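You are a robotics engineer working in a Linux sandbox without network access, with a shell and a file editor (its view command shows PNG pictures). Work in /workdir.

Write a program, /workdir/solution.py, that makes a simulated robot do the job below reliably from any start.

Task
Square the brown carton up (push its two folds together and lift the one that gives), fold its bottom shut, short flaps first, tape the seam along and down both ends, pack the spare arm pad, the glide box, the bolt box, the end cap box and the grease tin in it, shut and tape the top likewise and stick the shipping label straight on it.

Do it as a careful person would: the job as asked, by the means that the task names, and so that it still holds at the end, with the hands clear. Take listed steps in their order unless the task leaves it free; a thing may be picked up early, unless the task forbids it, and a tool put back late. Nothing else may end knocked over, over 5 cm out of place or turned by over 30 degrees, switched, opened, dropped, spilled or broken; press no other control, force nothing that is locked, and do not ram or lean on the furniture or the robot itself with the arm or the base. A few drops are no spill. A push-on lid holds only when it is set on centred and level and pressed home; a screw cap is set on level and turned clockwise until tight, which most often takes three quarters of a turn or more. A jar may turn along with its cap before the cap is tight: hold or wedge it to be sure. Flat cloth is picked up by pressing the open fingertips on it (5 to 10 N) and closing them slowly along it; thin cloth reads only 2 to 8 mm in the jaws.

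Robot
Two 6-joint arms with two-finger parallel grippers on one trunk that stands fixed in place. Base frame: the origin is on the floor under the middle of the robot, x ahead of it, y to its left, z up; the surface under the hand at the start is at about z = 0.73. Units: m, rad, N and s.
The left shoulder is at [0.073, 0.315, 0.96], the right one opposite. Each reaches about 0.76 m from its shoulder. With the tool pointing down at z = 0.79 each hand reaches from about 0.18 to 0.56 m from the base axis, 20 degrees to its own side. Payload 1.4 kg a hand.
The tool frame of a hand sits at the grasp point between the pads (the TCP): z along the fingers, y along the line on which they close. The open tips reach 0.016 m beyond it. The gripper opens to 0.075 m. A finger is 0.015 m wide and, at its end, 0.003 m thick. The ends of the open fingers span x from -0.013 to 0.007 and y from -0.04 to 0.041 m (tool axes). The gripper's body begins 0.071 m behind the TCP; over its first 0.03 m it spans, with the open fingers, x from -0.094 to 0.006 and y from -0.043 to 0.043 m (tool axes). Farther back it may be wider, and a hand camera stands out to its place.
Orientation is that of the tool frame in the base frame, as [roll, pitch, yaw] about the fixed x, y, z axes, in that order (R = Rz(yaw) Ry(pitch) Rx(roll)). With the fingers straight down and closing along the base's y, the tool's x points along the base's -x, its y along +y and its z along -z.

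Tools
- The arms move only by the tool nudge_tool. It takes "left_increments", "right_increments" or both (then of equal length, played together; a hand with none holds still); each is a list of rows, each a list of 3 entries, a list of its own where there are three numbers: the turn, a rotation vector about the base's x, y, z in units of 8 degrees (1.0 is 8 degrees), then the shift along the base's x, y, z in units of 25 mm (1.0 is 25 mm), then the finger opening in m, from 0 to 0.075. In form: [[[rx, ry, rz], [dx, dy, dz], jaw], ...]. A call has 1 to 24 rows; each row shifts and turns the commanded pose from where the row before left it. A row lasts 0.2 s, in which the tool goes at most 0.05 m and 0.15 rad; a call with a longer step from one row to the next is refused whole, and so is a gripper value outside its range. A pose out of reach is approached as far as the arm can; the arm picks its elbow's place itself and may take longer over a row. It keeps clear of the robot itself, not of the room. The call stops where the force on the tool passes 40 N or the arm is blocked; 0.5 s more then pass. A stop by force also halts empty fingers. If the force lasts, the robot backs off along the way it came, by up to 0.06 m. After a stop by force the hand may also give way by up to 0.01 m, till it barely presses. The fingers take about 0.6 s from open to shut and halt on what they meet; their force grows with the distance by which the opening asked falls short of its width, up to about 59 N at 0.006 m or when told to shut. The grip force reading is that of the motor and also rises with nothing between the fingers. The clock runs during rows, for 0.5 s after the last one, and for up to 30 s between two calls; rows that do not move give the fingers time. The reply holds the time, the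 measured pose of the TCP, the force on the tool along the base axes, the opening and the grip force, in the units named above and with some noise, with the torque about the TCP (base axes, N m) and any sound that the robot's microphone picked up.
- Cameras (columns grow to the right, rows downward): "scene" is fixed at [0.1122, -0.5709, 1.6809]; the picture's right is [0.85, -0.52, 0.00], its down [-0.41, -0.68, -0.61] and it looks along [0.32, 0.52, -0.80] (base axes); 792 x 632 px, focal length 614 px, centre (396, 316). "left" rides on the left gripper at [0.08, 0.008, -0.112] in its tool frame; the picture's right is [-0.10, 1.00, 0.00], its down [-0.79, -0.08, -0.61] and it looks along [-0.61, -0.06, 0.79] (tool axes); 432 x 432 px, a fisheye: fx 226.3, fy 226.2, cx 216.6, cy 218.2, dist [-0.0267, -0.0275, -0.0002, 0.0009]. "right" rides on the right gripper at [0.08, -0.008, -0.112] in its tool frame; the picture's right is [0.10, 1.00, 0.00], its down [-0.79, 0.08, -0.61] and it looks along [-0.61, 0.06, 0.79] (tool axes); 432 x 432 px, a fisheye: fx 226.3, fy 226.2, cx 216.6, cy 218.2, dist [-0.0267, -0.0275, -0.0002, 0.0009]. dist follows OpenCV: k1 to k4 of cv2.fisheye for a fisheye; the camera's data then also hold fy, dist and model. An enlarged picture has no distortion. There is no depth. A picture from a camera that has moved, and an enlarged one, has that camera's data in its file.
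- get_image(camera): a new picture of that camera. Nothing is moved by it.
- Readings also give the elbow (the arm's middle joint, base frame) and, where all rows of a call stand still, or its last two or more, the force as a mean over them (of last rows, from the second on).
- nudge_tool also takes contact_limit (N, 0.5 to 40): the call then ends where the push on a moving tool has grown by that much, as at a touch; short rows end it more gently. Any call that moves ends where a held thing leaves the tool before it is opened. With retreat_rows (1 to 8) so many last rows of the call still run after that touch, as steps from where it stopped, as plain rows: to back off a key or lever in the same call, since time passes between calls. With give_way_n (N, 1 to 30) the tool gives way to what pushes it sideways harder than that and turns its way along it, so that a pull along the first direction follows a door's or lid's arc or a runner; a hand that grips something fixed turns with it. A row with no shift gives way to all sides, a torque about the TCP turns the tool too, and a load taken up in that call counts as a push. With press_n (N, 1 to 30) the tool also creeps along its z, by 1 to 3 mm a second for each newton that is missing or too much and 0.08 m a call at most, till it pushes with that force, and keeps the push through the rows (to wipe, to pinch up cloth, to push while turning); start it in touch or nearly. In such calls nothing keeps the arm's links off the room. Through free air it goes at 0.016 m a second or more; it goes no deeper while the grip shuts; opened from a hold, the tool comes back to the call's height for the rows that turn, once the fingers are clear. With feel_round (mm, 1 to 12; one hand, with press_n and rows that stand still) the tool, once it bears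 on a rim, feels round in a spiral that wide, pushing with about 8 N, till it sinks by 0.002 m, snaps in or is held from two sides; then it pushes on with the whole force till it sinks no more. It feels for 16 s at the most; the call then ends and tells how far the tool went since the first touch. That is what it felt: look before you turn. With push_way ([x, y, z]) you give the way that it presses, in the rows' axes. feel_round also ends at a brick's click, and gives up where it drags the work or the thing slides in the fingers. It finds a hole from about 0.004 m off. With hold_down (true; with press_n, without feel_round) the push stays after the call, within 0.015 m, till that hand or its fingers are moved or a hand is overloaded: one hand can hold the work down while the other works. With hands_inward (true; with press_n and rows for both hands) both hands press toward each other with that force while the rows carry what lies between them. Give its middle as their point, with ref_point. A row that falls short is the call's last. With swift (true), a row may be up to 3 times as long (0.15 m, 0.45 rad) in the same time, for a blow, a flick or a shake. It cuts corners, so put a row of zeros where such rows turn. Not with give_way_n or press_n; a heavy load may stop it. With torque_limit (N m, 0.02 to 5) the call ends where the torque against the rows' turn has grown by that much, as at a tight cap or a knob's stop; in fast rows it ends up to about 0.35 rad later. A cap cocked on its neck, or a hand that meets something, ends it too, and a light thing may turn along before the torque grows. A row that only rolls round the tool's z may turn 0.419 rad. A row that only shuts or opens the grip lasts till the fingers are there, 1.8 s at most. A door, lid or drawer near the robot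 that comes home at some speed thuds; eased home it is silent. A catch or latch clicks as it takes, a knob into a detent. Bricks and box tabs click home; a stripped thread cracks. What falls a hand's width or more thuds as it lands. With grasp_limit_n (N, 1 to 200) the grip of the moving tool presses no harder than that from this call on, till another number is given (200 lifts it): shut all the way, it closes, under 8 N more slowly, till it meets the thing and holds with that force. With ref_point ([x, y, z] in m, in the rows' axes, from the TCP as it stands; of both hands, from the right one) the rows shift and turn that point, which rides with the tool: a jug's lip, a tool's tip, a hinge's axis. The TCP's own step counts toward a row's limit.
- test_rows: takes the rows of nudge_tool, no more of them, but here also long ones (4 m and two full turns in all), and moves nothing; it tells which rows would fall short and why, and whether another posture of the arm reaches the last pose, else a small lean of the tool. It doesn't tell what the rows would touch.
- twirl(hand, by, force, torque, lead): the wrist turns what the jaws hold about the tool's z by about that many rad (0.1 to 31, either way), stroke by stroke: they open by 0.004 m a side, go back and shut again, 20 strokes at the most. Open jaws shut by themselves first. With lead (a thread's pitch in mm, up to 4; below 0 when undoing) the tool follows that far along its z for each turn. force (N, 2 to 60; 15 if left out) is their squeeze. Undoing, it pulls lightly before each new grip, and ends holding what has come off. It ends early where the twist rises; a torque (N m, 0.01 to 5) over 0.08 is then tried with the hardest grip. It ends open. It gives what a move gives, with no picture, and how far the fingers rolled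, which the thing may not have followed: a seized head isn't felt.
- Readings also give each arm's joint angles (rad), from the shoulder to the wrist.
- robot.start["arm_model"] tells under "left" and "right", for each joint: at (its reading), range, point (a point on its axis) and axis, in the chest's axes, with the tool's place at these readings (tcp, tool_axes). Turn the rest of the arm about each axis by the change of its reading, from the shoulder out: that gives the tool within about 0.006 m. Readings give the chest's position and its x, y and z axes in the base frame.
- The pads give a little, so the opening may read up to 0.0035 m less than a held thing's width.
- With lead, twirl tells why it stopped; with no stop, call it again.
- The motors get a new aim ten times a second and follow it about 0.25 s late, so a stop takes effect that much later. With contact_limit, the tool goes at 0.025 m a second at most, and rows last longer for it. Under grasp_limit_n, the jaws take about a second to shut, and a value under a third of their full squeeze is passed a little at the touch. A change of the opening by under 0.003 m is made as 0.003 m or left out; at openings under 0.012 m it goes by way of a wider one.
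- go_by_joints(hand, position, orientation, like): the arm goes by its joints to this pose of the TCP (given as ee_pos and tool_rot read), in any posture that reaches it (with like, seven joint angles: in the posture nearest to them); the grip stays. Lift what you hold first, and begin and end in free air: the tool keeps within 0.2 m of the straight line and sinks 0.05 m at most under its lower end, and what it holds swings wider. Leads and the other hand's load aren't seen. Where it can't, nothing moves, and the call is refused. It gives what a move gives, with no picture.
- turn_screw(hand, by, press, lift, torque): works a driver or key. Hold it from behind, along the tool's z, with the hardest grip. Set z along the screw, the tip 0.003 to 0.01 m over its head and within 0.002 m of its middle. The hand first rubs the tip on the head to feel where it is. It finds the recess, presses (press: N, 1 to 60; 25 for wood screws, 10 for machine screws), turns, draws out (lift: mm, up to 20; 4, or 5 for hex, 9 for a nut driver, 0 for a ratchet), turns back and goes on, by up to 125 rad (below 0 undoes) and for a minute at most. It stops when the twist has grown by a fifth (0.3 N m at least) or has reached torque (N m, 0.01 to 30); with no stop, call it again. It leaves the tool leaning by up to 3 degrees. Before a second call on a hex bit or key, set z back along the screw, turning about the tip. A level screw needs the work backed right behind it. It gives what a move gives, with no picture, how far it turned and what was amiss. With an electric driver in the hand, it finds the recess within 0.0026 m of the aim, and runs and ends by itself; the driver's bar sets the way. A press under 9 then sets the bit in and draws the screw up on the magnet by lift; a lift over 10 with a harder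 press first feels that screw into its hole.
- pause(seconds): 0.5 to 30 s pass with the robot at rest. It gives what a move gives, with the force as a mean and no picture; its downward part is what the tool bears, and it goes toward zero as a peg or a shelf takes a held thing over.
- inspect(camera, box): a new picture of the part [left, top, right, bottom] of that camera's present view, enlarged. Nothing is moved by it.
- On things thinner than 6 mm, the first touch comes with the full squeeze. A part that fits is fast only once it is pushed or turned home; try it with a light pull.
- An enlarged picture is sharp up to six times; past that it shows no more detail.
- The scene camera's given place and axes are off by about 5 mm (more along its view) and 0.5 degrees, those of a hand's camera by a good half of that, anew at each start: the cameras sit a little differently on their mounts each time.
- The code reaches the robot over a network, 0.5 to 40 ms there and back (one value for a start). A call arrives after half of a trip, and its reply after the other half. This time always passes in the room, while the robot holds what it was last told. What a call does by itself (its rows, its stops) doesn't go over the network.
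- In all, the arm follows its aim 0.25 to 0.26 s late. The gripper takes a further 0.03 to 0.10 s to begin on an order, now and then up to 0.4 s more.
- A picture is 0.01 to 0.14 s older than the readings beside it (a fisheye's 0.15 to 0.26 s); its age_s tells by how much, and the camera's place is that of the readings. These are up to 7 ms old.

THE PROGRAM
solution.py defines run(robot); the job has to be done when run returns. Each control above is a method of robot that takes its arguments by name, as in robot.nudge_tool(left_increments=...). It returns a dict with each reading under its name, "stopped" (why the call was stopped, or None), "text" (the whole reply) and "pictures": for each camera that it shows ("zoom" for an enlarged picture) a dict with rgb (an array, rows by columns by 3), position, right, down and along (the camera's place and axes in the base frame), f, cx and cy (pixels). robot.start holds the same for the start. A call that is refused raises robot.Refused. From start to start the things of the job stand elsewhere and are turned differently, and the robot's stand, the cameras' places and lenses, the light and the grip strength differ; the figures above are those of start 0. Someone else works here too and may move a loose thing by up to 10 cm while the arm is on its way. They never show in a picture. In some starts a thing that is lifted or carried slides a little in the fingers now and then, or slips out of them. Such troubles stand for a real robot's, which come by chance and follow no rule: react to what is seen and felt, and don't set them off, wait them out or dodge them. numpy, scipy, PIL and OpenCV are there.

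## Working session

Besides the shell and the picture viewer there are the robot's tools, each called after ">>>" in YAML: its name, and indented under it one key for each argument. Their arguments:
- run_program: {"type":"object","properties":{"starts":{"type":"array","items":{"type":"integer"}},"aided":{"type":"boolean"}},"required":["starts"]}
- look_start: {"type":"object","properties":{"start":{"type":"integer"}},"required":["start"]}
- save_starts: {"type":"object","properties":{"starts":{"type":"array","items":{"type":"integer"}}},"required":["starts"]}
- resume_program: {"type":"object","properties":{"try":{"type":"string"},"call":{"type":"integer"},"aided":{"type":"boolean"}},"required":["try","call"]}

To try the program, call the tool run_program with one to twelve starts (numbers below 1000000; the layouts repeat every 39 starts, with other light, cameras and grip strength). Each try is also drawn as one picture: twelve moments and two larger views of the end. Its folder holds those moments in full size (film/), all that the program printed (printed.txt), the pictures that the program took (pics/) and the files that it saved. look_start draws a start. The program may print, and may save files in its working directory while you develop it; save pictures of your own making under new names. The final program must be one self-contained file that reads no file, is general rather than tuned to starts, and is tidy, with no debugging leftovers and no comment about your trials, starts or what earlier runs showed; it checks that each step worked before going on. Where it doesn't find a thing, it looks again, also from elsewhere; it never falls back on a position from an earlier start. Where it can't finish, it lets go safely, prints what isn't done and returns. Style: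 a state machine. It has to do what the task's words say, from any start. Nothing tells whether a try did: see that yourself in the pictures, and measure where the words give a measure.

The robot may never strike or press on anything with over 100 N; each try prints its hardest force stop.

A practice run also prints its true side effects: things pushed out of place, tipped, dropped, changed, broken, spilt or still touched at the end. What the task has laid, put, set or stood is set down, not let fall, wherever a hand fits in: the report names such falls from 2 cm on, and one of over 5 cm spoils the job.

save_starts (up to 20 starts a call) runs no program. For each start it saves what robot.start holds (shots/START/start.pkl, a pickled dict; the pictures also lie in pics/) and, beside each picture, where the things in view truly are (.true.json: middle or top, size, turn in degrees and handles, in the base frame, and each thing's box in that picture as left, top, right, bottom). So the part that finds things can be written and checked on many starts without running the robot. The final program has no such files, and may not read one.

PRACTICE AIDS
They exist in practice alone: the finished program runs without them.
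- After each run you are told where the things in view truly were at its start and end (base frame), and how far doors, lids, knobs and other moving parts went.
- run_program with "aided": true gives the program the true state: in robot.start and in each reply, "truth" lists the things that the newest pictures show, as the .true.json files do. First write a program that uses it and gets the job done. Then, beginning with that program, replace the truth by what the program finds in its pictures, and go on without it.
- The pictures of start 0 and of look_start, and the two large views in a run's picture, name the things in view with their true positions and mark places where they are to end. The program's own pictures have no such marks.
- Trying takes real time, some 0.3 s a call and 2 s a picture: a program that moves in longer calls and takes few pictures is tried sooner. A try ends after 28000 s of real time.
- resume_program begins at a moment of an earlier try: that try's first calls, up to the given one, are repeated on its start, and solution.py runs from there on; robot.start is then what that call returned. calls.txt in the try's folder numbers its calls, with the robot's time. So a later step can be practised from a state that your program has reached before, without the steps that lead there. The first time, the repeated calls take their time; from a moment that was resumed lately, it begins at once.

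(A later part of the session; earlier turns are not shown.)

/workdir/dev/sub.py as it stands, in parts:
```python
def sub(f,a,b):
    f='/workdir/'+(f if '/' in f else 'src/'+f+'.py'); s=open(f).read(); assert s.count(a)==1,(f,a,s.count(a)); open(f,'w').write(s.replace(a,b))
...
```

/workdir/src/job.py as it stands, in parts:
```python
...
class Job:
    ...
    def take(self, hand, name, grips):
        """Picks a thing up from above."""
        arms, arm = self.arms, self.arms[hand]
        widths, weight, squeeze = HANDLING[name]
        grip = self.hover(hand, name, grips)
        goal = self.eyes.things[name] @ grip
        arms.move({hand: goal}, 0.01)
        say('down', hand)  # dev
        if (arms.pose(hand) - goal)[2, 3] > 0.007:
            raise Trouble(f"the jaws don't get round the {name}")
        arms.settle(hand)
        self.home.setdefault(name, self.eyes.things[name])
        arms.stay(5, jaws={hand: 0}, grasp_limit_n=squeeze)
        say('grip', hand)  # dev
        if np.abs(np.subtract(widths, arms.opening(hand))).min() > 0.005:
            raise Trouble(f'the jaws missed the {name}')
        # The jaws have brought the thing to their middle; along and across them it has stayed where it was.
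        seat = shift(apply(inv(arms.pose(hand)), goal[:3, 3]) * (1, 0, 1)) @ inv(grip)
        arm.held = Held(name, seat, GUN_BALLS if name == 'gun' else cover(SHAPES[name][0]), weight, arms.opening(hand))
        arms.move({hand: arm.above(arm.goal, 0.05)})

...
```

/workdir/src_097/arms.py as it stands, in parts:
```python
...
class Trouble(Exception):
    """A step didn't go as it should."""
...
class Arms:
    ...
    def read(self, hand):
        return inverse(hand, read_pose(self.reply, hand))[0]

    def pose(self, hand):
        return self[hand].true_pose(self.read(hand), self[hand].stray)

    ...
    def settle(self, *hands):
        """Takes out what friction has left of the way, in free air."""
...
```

```bash
cd /workdir && python3 - <<'EOF'
exec(open('/workdir/dev/sub.py').read())
sub('job', """        if (arms.pose(hand) - goal)[2, 3] > 0.007:
            raise Trouble(f"the jaws don't get round the {name}")
        arms.settle(hand)
""", """        if (arms.pose(hand) - goal)[2, 3] < 0.011:
            arms.settle(hand)
        if (arms.pose(hand) - goal)[2, 3] > 0.007:
            raise Trouble(f"the jaws don't get round the {name}")
""")
EOF
python3 dev/build.py; sed -n 512,893p src/job.py
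```

```text
    def bend(self, short, at, centre, strokes):
        """Pushes the short or the long flaps through strokes, with fingertips at(hand, angle, reach), and feels them go."""
        arms, bent = self.arms, self.bent[short].copy()
        for a, b in zip(strokes, strokes[1:]):
            angles, reaches, forces = np.linspace(a, b, int(max(np.abs(b - a)[:, 0].max(), 12) / 4.5) + 1)[1:].T
            # A flap that was bent before pushes back only past the angle that it has kept.
            angles = np.maximum(angles, bent[:, None] * (KEPT_BEND + (1 - KEPT_BEND) * forces / strokes[..., 2].max()))
            arms.play({h: [at(h, *row) for row in zip(angles[i], reaches[i])] for i, h in enumerate(HANDS)}, rest=0,
                      pushes={h: -forces[i, :, None] * (np.outer(SIDE[h] * np.cos(angles[i] * DEG), centre[:3, short])
                                                        + np.outer(np.sin(angles[i] * DEG), Z)) for i, h in enumerate(HANDS)})
            angle, reach = np.transpose([flap_under(h, centre, short, arms.tip(h)) for h in HANDS])
            peek('stroke %d %d tips %.0f %.0f reach %.0f %.0f' % (*b[:, 0], *angle, *reach * 1000)) if b[:, 2].min() > 2 else 0  # dev
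            if (reach < 0.6 * b[:, 1]).any() or (angle < b[:, 0] - 25).any():
                raise Trouble("a flap doesn't give")
            self.bent[short] = np.maximum(self.bent[short], np.minimum(angle, b[:, 0]) - 5)
        return angle

    def look_at_flaps(self, unsure):
        """Finds the carton with its flaps as they stay bent by themselves. Returns the long ones' angles."""
        (back, front), (left, right) = np.minimum(KEPT_BEND * self.bent, 90)
        self.expect(flaps=vec(front, left, back, right) * DEG)
        views = self.carton_views(*HANDS)
        self.eyes.find_carton(views, opening=0.03, flaps=unsure)
        angles = vec(*(self.eyes.find_long_flap(i, views) for i in (2, 0))) / DEG
        self.bent[0] = angles / KEPT_BEND
        return angles

    def fold_short(self):
        """Folds the short flaps in, and keeps them bent well past flat till they hardly spring back."""
        self.slide(self.station(), 1.5)
        arms, centre = self.arms, self.eyes.carton.centre()

        def at(hand, angle, reach, *off):
            return arms[hand].eased(lambda lean: on_short_flap(hand, centre, angle, reach, lean, *off))

        centre = self.go_to_carton({h: at(h, 0, 0.1, 0.028) for h in HANDS}, SHUT, opening=0.05).centre()
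        arms.move({h: at(h, 0, 0.068, 0.02) for h in HANDS}, 0.015)
        reached, aims = self.bend(1, at, centre, SHORT_STROKES), vec(140, 140)
        for _ in range(2):
            aims += np.clip(151 - reached, 0, 10)
            arms.play({h: [at(h, aim, 0.056)] * 3 for h, aim in zip(HANDS, aims)})
            reached = vec(*(flap_under(h, centre, 1, arms.tip(h))[0] for h in HANDS))
            peek('bend %.0f %.0f' % tuple(reached))  # dev
            if reached.min() > 147:
                break
        if reached.min() < 140:
            raise Trouble("a short flap doesn't go far enough")
        arms.wait(30)
        peek('held')  # dev
        arms.play({h: [at(h, a, 0.058) for a in range(140, 59, -10)] for h in HANDS}, pushes={h: 0 * Z for h in HANDS})
        arms.move({h: arms[h].above(arms[h].goal, 0.06) for h in HANDS})
        self.bent[1] = reached
        self.look_at_flaps(0.05)
        return 'fold_long'

    def fold_long(self):
        """Folds the long flaps by turns, and creases them."""
        self.slide(self.station(), 2.5)
        arms, centre = self.arms, self.eyes.carton.centre()

        def at(hand, angle, reach, *off):
            return arms[hand].eased(lambda lean: on_long_flap(hand, centre, angle, reach, lean, *off))

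        back, front = np.minimum(KEPT_BEND * self.bent[0] + 3, 0)
        goals = dict(left=at('left', back, 0.075, 0.025), right=at('right', front, 0.052, 0.025))
        centre = self.go_to_carton(goals, SHUT, flaps=0.05).centre()
        arms.move(dict(left=at('left', 0, 0.075, 0.02), right=at('right', 0, 0.052, 0.02)))
        if self.bend(0, at, centre, LONG_STROKES).min() < 84:
            raise Trouble("a long flap doesn't go flat")
        arms.wait(15)
        arms.move({h: [shift(SIDE[h] * out * centre[:3, 0] + up * Z) @ arms[h].goal for out, up in ((0.015, 0.04), (0.03, 0.08))]
                   for h in HANDS}, pushes={h: 0 * Z for h in HANDS})
        if self.look_at_flaps(0.1).min() < 35:
            raise Trouble('a long flap got away from under the fingertips')
        self.done.add(f'fold the {self.end()} shut')
        return 'tape'

    def tape(self):
        """Holds the long flaps shut and runs the gun up one end, along the seam and down the other end."""
        arms, eyes, gun = self.arms, self.eyes, self.arms['right']
        self.slide(self.station(), 2.5)
        self.park('left')
        self.take('right', 'gun', [TAPING_GRIP])
        centre, steer, wall, top = eyes.carton.centre(), np.zeros(3), END + ROLLER_RADIUS, LID + ROLLER_RADIUS
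        # The play of the wrist lets the roller stray sideways as the gun swings over. A further pass runs a little aside.
        aside = (-0.0035, -0.0075, 0.0005)[self.tries['tape'] % 3]

        def aim(y, z, pitch):
            return rolling(centre @ shift(steer + (aside - 0.025 * y) * X), y, z, pitch) @ inv(gun.held.pose)

        def look():
            views = eyes.overlook(centre[:3, 3], 0.35) + eyes.look(*HANDS)
            if not eyes.find_held('right', views):
                raise Trouble("can't make out how the gun sits in the jaws")
            if inv(gun.held.pose)[2, 3] > TAPING_GRIP[2, 3] + 0.012:
                raise Trouble('the gun has slid in the jaws')
            gun.point = apply(gun.held.pose, ROLLER)
            return eyes.find_carton(views, flaps=0.05).centre()

        def roll(stations, push=(0, 0), hold=None):
            """Steers the roller through stations (y, z, pitch) with a push (y, z). Returns what was heard, a letter
            for each sound: the tape rips (r) off its roll every 20 mm as it sticks, and snaps (s) where it is cut."""
            force, extra, sounds = np.linalg.norm(push), 0.0, []
            way = vec(0, *push) / max(force, 1)
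            along = np.eye(3) - np.outer(way, way)
            for y, z, pitch in stations:
                pushes = dict(right=(force + extra) * centre[:3, :3] @ way, **(dict(left=centre[:3, 1:3] @ hold) if hold else {}))
                arms.move({**{h: arms[h].goal for h in pushes}, 'right': aim(y, z, pitch)}, 0.012, pushes=pushes, rest=1)
                sounds.append(''.join(word[0] for word in re.findall('rip|snap', arms.heard())))
                off = apply(inv(centre), arms.tip('right')) - (aside - 0.025 * y, y, z)
                note('  roll', to=(round(y * 1000), round(z * 1000)), off=(off * 1000).round().astype(int), steer=(steer * 1000).round().astype(int), F=centre[:3, :3].T @ arms.force('right'), extra=float(extra), heard=arms.heard())  # dev
                true_roller(centre)  # dev
                if np.abs(along @ off).max() > 0.025:
                    raise Trouble('the roller left the seam')
                steer[:] = np.clip(along @ (steer - 0.5 * off), -0.025, 0.025)
                silent = len(sounds) >= 3 and not any(sounds[-3:])
                extra = np.clip(extra + 0.5 * (force - arms.force('right') @ centre[:3, :3] @ way) + 1.5 * silent, -1, 0.5 * force)
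            return ''.join(sounds)

        self.travel(dict(left=raised(on_both_flaps(centre, 52)[0], 0.035), right=aim(-wall - 0.035, 0.02, 88)), dict(left=0.072))
        centre = look()
        arms.move(dict(left=raised(on_both_flaps(centre, 52)[0], 0.025)))
        arms.settle('left')
        angles = np.arange(48, 93, 4)
        poses, jaws = zip(*(on_both_flaps(centre, a) for a in angles))
        arms.play(dict(left=poses), dict(left=jaws), dict(left=-np.outer(np.interp(angles, (52, 90), (0, 13)), Z)))
        self.expect(flaps=np.full(4, np.pi / 2))
        centre = look()
        arms.move(dict(right=aim(-wall - 0.01, 0.003, 88)))
        arms.settle('right')
        near = roll([(-wall, 0.003, 88)], (3, 0), (-1.5, -13))
        near += roll([(-wall, z, 88) for z in (0.003, 0.012, 0.021, 0.03, 0.037, 0.042)], (6, 0), (-3, -13))
        near += roll([(-wall - 0.002, 0.043, 88)], hold=(0, -13))
        seam = roll([(-wall - 0.002, top, 87), (-END - 0.003, top + 0.005, 85), (-0.112, top + 0.003, 83)])
        seam += roll([(-0.112, top, 82)], (0, -4))
        seam += roll([(y, top, 82) for y in np.linspace(-0.112, -0.002, 12)], (0, -8))
        arms.move(dict(left=shift(0.02 * centre[:3, 1] + 0.03 * Z) @ arms['left'].goal), pushes=dict(left=0 * Z))
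        arms.move(dict(left=brace(centre, 0.03)), jaws=dict(left=0))
        centre = look()
        arms.move(dict(left=brace(centre, 0.003)), 0.01)
        arms.stay(2, pushes=dict(left=-12 * Z))
        seam += roll([(y, top, np.interp(y, (0, 0.12), (78, 44))) for y in np.linspace(0.008, 0.108, 11)], (0, -8))
        seam += roll([(0.108, top + 0.002, 46)])
        # Hanging past the end, the gun leans out in the play of the wrist.
        wall -= 0.006
        far = roll([(END + 0.006, top + 0.003, 42), (wall + 0.011, LID + 0.002, 40), (wall + 0.009, 0.041, 39), (wall + 0.001, 0.04, 38)])
        far += roll([(wall, 0.04, 38)], (-3, 0), (1.5, -15))
        far += roll(np.linspace((wall, 0.04, 38), (wall, 0.0, 41), 6), (-6, 0), (3, -17))
        for pitch in range(45, 75, 4):
            if not far.endswith('s'):
                far += roll([(wall, 0.0, pitch)], (-5, 0))
        note('taped', near=near, seam=seam, far=far)  # dev
        arms.move(dict(left=arms['left'].goal, right=aim(wall + 0.026, 0.015, 52)), 0.012, pushes=dict(left=-12 * Z, right=0 * Z))
        arms.move(dict(left=brace(centre, 0.04)), pushes=dict(left=0 * Z))
        self.park('left')
        arms.move(dict(right=aim(wall + 0.016, 0.11, 55)))
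        self.stuck |= {pattern for pattern, sounds in (('r{3}$', near), ('^r{11,}$', seam), ('^r{3}', far)) if re.search(pattern, sounds)}
        if len(self.stuck) == 3:
            self.done.add(f'tape the {self.end()}')
        elif self.tries['tape'] < RETRIES:
            raise Trouble("the tape didn't stick all the way")
        return 'lay_gun'

    def lay_gun(self):
        """Lays the gun on its board, ready to be taken either way round."""
        self.move_gun(self.gun_rest())
        self.look_at_carton('left', flaps=0.1)
        if self.tries['tape']:
            return 'tape'
        return 'turn_over' if self.end() == 'bottom' else 'turn_carton'

    def turn_over(self):
        """Lifts the carton by two points below its middle, so that it swings bottom down, and sets it down."""
        arms, eyes = self.arms, self.eyes
        grip, high = CREASES[0] + FLAP - PIVOT, 0.178
        goal = self.station()
        tips = self.clasp(grip, goal, high)
        place = eyes.carton.place
        arms.stay(3, pushes=self.inward(10))
        arms.move({h: [tips(h, place, grip + 0.024), tips(h, goal, grip + 0.044, 0, 10)] for h in HANDS}, 0.012)
        arms.move({h: tips(h, goal, high, 0, 15) for h in HANDS}, 0.008)
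        for twist in (10, 10, 15, 0):
            arms.wait(8)
            if eyes.lean(LID + PIVOT, self.carton_views(*HANDS)) < 33 * DEG or not twist:
                break
            # Fingertips that twist against each other don't hold the carton back by their friction.
            for by in (twist, 0, 0):
                arms.move({h: tips(h, goal, high, 0, 15 - SIDE[h] * by) for h in HANDS}, pushes=self.inward(10))
        if np.linalg.norm(arms.tip('left') - arms.tip('right')) < WIDTH - 0.015:
            raise Trouble('the carton slipped out of the hands')
        say('up')  # dev
        peek('up')  # dev
        arms.move({h: tips(h, goal, 0.12, 0, 15) for h in HANDS}, 0.012)
        arms.move({h: tips(h, goal, LID + PIVOT - 0.003, 0, 15) for h in HANDS}, 0.008)
        say('down')  # dev
        self.unclasp()
        self.expect(place=goal)
        if not self.is_upright():
            raise Trouble("the carton didn't turn over")
        return 'fetch_board'

    def is_upright(self):
        """Finds the carton with its bottom taped, and tells whether it stands on that."""
        eyes, views = self.eyes, self.carton_views(*HANDS)
        upright = eyes.carton._replace(stance=ON_BOTTOM, flaps=np.zeros(4))
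        inverted = upright._replace(stance=ON_FLAPS, flaps=np.full(4, np.pi / 2))
        place = eyes.find_carton(views, [upright, inverted]).place
        if eyes.tape_on_top(views):
            eyes.carton = inverted._replace(place=place)
            return False
        eyes.find_carton(views, [upright._replace(place=place)], 0.05, 0.05)
        self.bent, self.stuck = np.zeros((2, 2)), set()
        return True

    def fetch_board(self):
        """Brings the carton and the order board to where the left hand reaches straight down to both."""
        left, things = self.arms['left'], self.eyes.things
        self.park('left')
        board = self.look_at_board(things['order board'])
        self.home.setdefault('order board', board)
        grips = [[things[name] @ grip for grip in packing_grips(name)] for name in self.unpacked()]
        rim = np.pad(edge_points(box(shift(0, 0, 0.02), (WIDTH + 2 * CARD, 2 * END, 0.03), BROWN), 0.02)[0], ((0, 0), (0, 1)))

        def ease(pull, others=()):
            return min(0.13, *(max(left.ease(shift(-pull * X) @ grip, others) for grip in ways) for ways in grips))

        def room(place):
            around = placed(shift(-pull * X) @ board, SHAPES['order board']) + self.eyes.parts('carton')
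            return min(4 * clearance(moved(place, rim), around) + 0.05, ease(pull, self.eyes.carton._replace(place=place).parts()))

        pull = max(np.arange(0, 0.25, 0.01), key=ease)
        pull += 0.025 * (pull > 0)
        self.slide(max((level(0.375, y, (49 + 100 * y) * DEG) for y in np.linspace(0.04, -0.05, 10)), key=room))
        self.park('right')
        self.move_board(shift(-pull * X) @ board)
        return 'pack'

    def pack(self):
        """Takes the next thing from the order board and sets it in the carton."""
        arms, eyes, arm, name = self.arms, self.eyes, self.arms['left'], self.unpacked()[0]
        if not arm.held:
            self.take('left', name, packing_grips(name))

        def spot():
            place = eyes.carton.place @ shift(PACKING[name][0] + 2 * CARD * Z)
            return level(*place[:2, 3], heading(place @ tool(0 * Z, -Z, Y) @ arm.held.pose), place[2, 3])

        def over(pose, *heights):
            return [arm.above(pose, TABLE + z - pose[2, 3]) for z in heights]

        self.travel(dict(left=over(spot() @ inv(arm.held.pose), 0.24)[0]))
        views = self.carton_views(*HANDS)
        eyes.find_held('left', views[1:2])
        eyes.find_carton(views, flaps=0.05)
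        arms.move(dict(left=over(spot() @ inv(arm.held.pose), 0.24, 0.21)))
        arms.settle('left')
        arms.move(dict(left=over(spot() @ inv(arm.held.pose), 0.18, 0.15, 0.125)), 0.018)
        self.put('left', spot(), 0.01)
        arms.move(dict(left=over(arm.goal, 0.125, 0.15, 0.18)), 0.02)
        inside = eyes.look('left')
        arms.move(dict(left=over(arm.goal, 0.23)))
        pose, met = eyes.adjust(SHAPES[name], eyes.things[name], (0.01, 0.01, 0.003, 0, 0, 0.12), inside, name, NEAR_SPREADS)
        note('packed', met=met, thing=(name, pose))  # dev
        if met < HARDLY_MET:
            pose = inv(eyes.carton.place) @ eyes.things[name]
            eyes.things[name] = self.look_at_carton(*HANDS, flaps=0.1).place @ pose
            if not eyes.in_carton(eyes.find(name, inside + eyes.look('left'))):
                raise Trouble(f"the {name} isn't in the carton")
        return self.count_load('pack')

    def count_load(self, more):
        """Takes what was seen inside the carton as packed, and names the state for more of that, or the one after."""
        eyes = self.eyes
        for name in self.unpacked():
            if eyes.in_carton(eyes.things[name]):
                eyes.load[name] = inv(eyes.carton.place) @ eyes.things.pop(name)
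                self.done.add(f'pack the {name}')
        return more if self.unpacked() else 'return_board'

    def return_board(self):
        """Pushes the order board back, and slides the carton to the station."""
        self.look_at_board(self.eyes.things['order board'])
        self.move_board(self.home['order board'])
        self.done.add('put the order board back')
        self.slide(self.station())
        return 'fold_short'

    def turn_carton(self):
        """Turns the carton's seam toward the robot, as the label will lie in the hand."""
        y = np.clip(self.corridor(0.48)[1, 3], -0.06, 0.04)
        self.slide(level(0.48, y, (98 + 100 * y) * DEG))
        self.park('left')
        return 'return_gun'

    def return_gun(self):
        """Turns the gun back to how it lay."""
        self.move_gun(self.home['gun'], [CARRYING_GRIP])
        self.done.add('put the tape gun back')
        return 'draw_label'

    def draw_label(self):
        """Pinches the label's free end and draws it off its feeder."""
        arms, eyes, label = self.arms, self.eyes, self.eyes.things['label']
        slope = max((20, 28, 36, 44), key=lambda slope: min(0.1, *(
            arms['right'].ease(on_label(label, back, -0.01, slope), eyes.parts('label')) for back in (0, 0.045))))

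        def at(back, up):
            return on_label(label, back, up, slope)

        self.travel(dict(right=at(0.045, 0.015)), dict(right=0.03))
        label = self.look_at('label', 'right')
        for back in (0.03, 0.0):
            arms.move(dict(right=at(back, -0.02 * np.sin(slope * DEG))), 0.01)
            arms.settle('right')
        arms.stay(5, jaws=dict(right=0), grasp_limit_n=20)
        say('pinch slope %d' % slope, 'right')  # dev
        arms.move(dict(right=[at(0.02, 0.012), at(0.04, 0.035)]), 0.008)
        arms.move(dict(right=at(0.04, 0.1)))
        views = eyes.overlook(label[:3, 3], 0.2) + eyes.look('right')
        if eyes.adjust(SHAPES['label'], label, (0.005, 0.005, 0, 0, 0, 0.05), views, 'label')[1] > WELL_MET:
            raise Trouble('the jaws missed the label')
        arms['right'].held = held = Held('label', inv(on_label(np.eye(4), 0, 0, 0)), cover(SHAPES['label'][0]), 0, 0)
        self.home['label'] = at(0, 0) @ held.pose
        return 'lay_label'

    def lay_label(self):
        """Lays the label on the carton beside the seam, and lets go of it once the other hand holds it down."""
        arms, eyes = self.arms, self.eyes

        def spot():
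            return eyes.carton.centre() @ shift(-0.044, 0, LID) @ turn(-np.pi / 2 * Z)

        def at(back, up):
            return on_label(spot() @ trim, back, up, 28)

        def tip(aside, up):
            return arms['left'].eased(lambda lean: slanted('left', spot(), (0.03, aside, up), lean, 40, Y))

        trim = np.eye(4)
        self.go_to_carton(dict(left=tip(0.06, 0.07), right=at(0, 0.085)), SHUT)
        for last in (False, True):
            arms.move(dict(right=at(-0.018, 0.06)), 0.015)
            arms.settle('right')
            peek('over', 0.15)  # dev
            arms.move(dict(right=[at(-0.006, 0.03), at(0, 0.001)]), 0.008)
            say('down', 'right')  # dev
            views = eyes.overlook(spot()[:3, 3], 0.15) + eyes.look('left')
            label, met = eyes.adjust(LABEL_AHEAD, spot(), (0.012, 0.012, 0.002, 0, 0, 0.12), views, 'label', NEAR_SPREADS)
            note('laid', met=met, thing=('label', label), views=views, off=(inv(spot()) @ label)[:3, 3] * 1000, turn=heading(inv(spot()) @ label) / DEG)  # dev
            if last or met < BARELY_MET or pieces_between(label, spot(), 0.016, 5 * DEG) == 1:
                break
            trim = inv(level(*label[:2, 3], heading(label), spot()[2, 3])) @ spot()
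            arms.move(dict(right=[at(-0.006, 0.03), at(-0.018, 0.06)]), 0.008)
            self.look_at_carton(*HANDS)
        arms.move(dict(left=[tip(0, 0.03), tip(0, 0.012), tip(0, -0.002)]), 0.015)
        arms.stay(3, pushes=dict(left=-6 * Z))
        peek('tacked', 0.15)  # dev
        eyes.things['label'], arms['right'].held = spot(), None
        arms.stay(3, jaws=dict(right=0.008))
        arms.move(dict(right=[at(0.03, 0.003), at(0.04, 0.05)]), 0.008)
        peek('let go', 0.15)  # dev
        arms.move(dict(left=[tip(0, 0.015), tip(0.03, 0.07)]), pushes=dict(left=0 * Z))
        self.park('left')
        return 'press_label'

    def press_label(self):
        """Presses the label down from end to end, and checks that it sits straight."""
        arms, eyes = self.arms, self.eyes

        def tips(along, height):
            return arms['right'].eased(lambda lean: slanted('right', eyes.things['label'], (along, 0, height), lean, 0))

        self.travel(dict(right=tips(0, 0.06)), dict(right=0.045))
        with suppress(Trouble):
            self.look_at('label', 'right')
        for along in (0, 0.042, -0.042):
            arms.move(dict(right=[tips(along, 0.015), tips(along, -0.002)]), 0.015)
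            arms.stay(3, pushes=dict(right=-8 * Z))
            arms.move(dict(right=tips(along, 0.015)), pushes=dict(right=0 * Z))
        self.park(*HANDS)
        if abs((inv(self.look_at_carton(*HANDS).place) @ eyes.things['label'])[0, 0]) > np.sin(10 * DEG):
            print("The label doesn't sit straight.")
```

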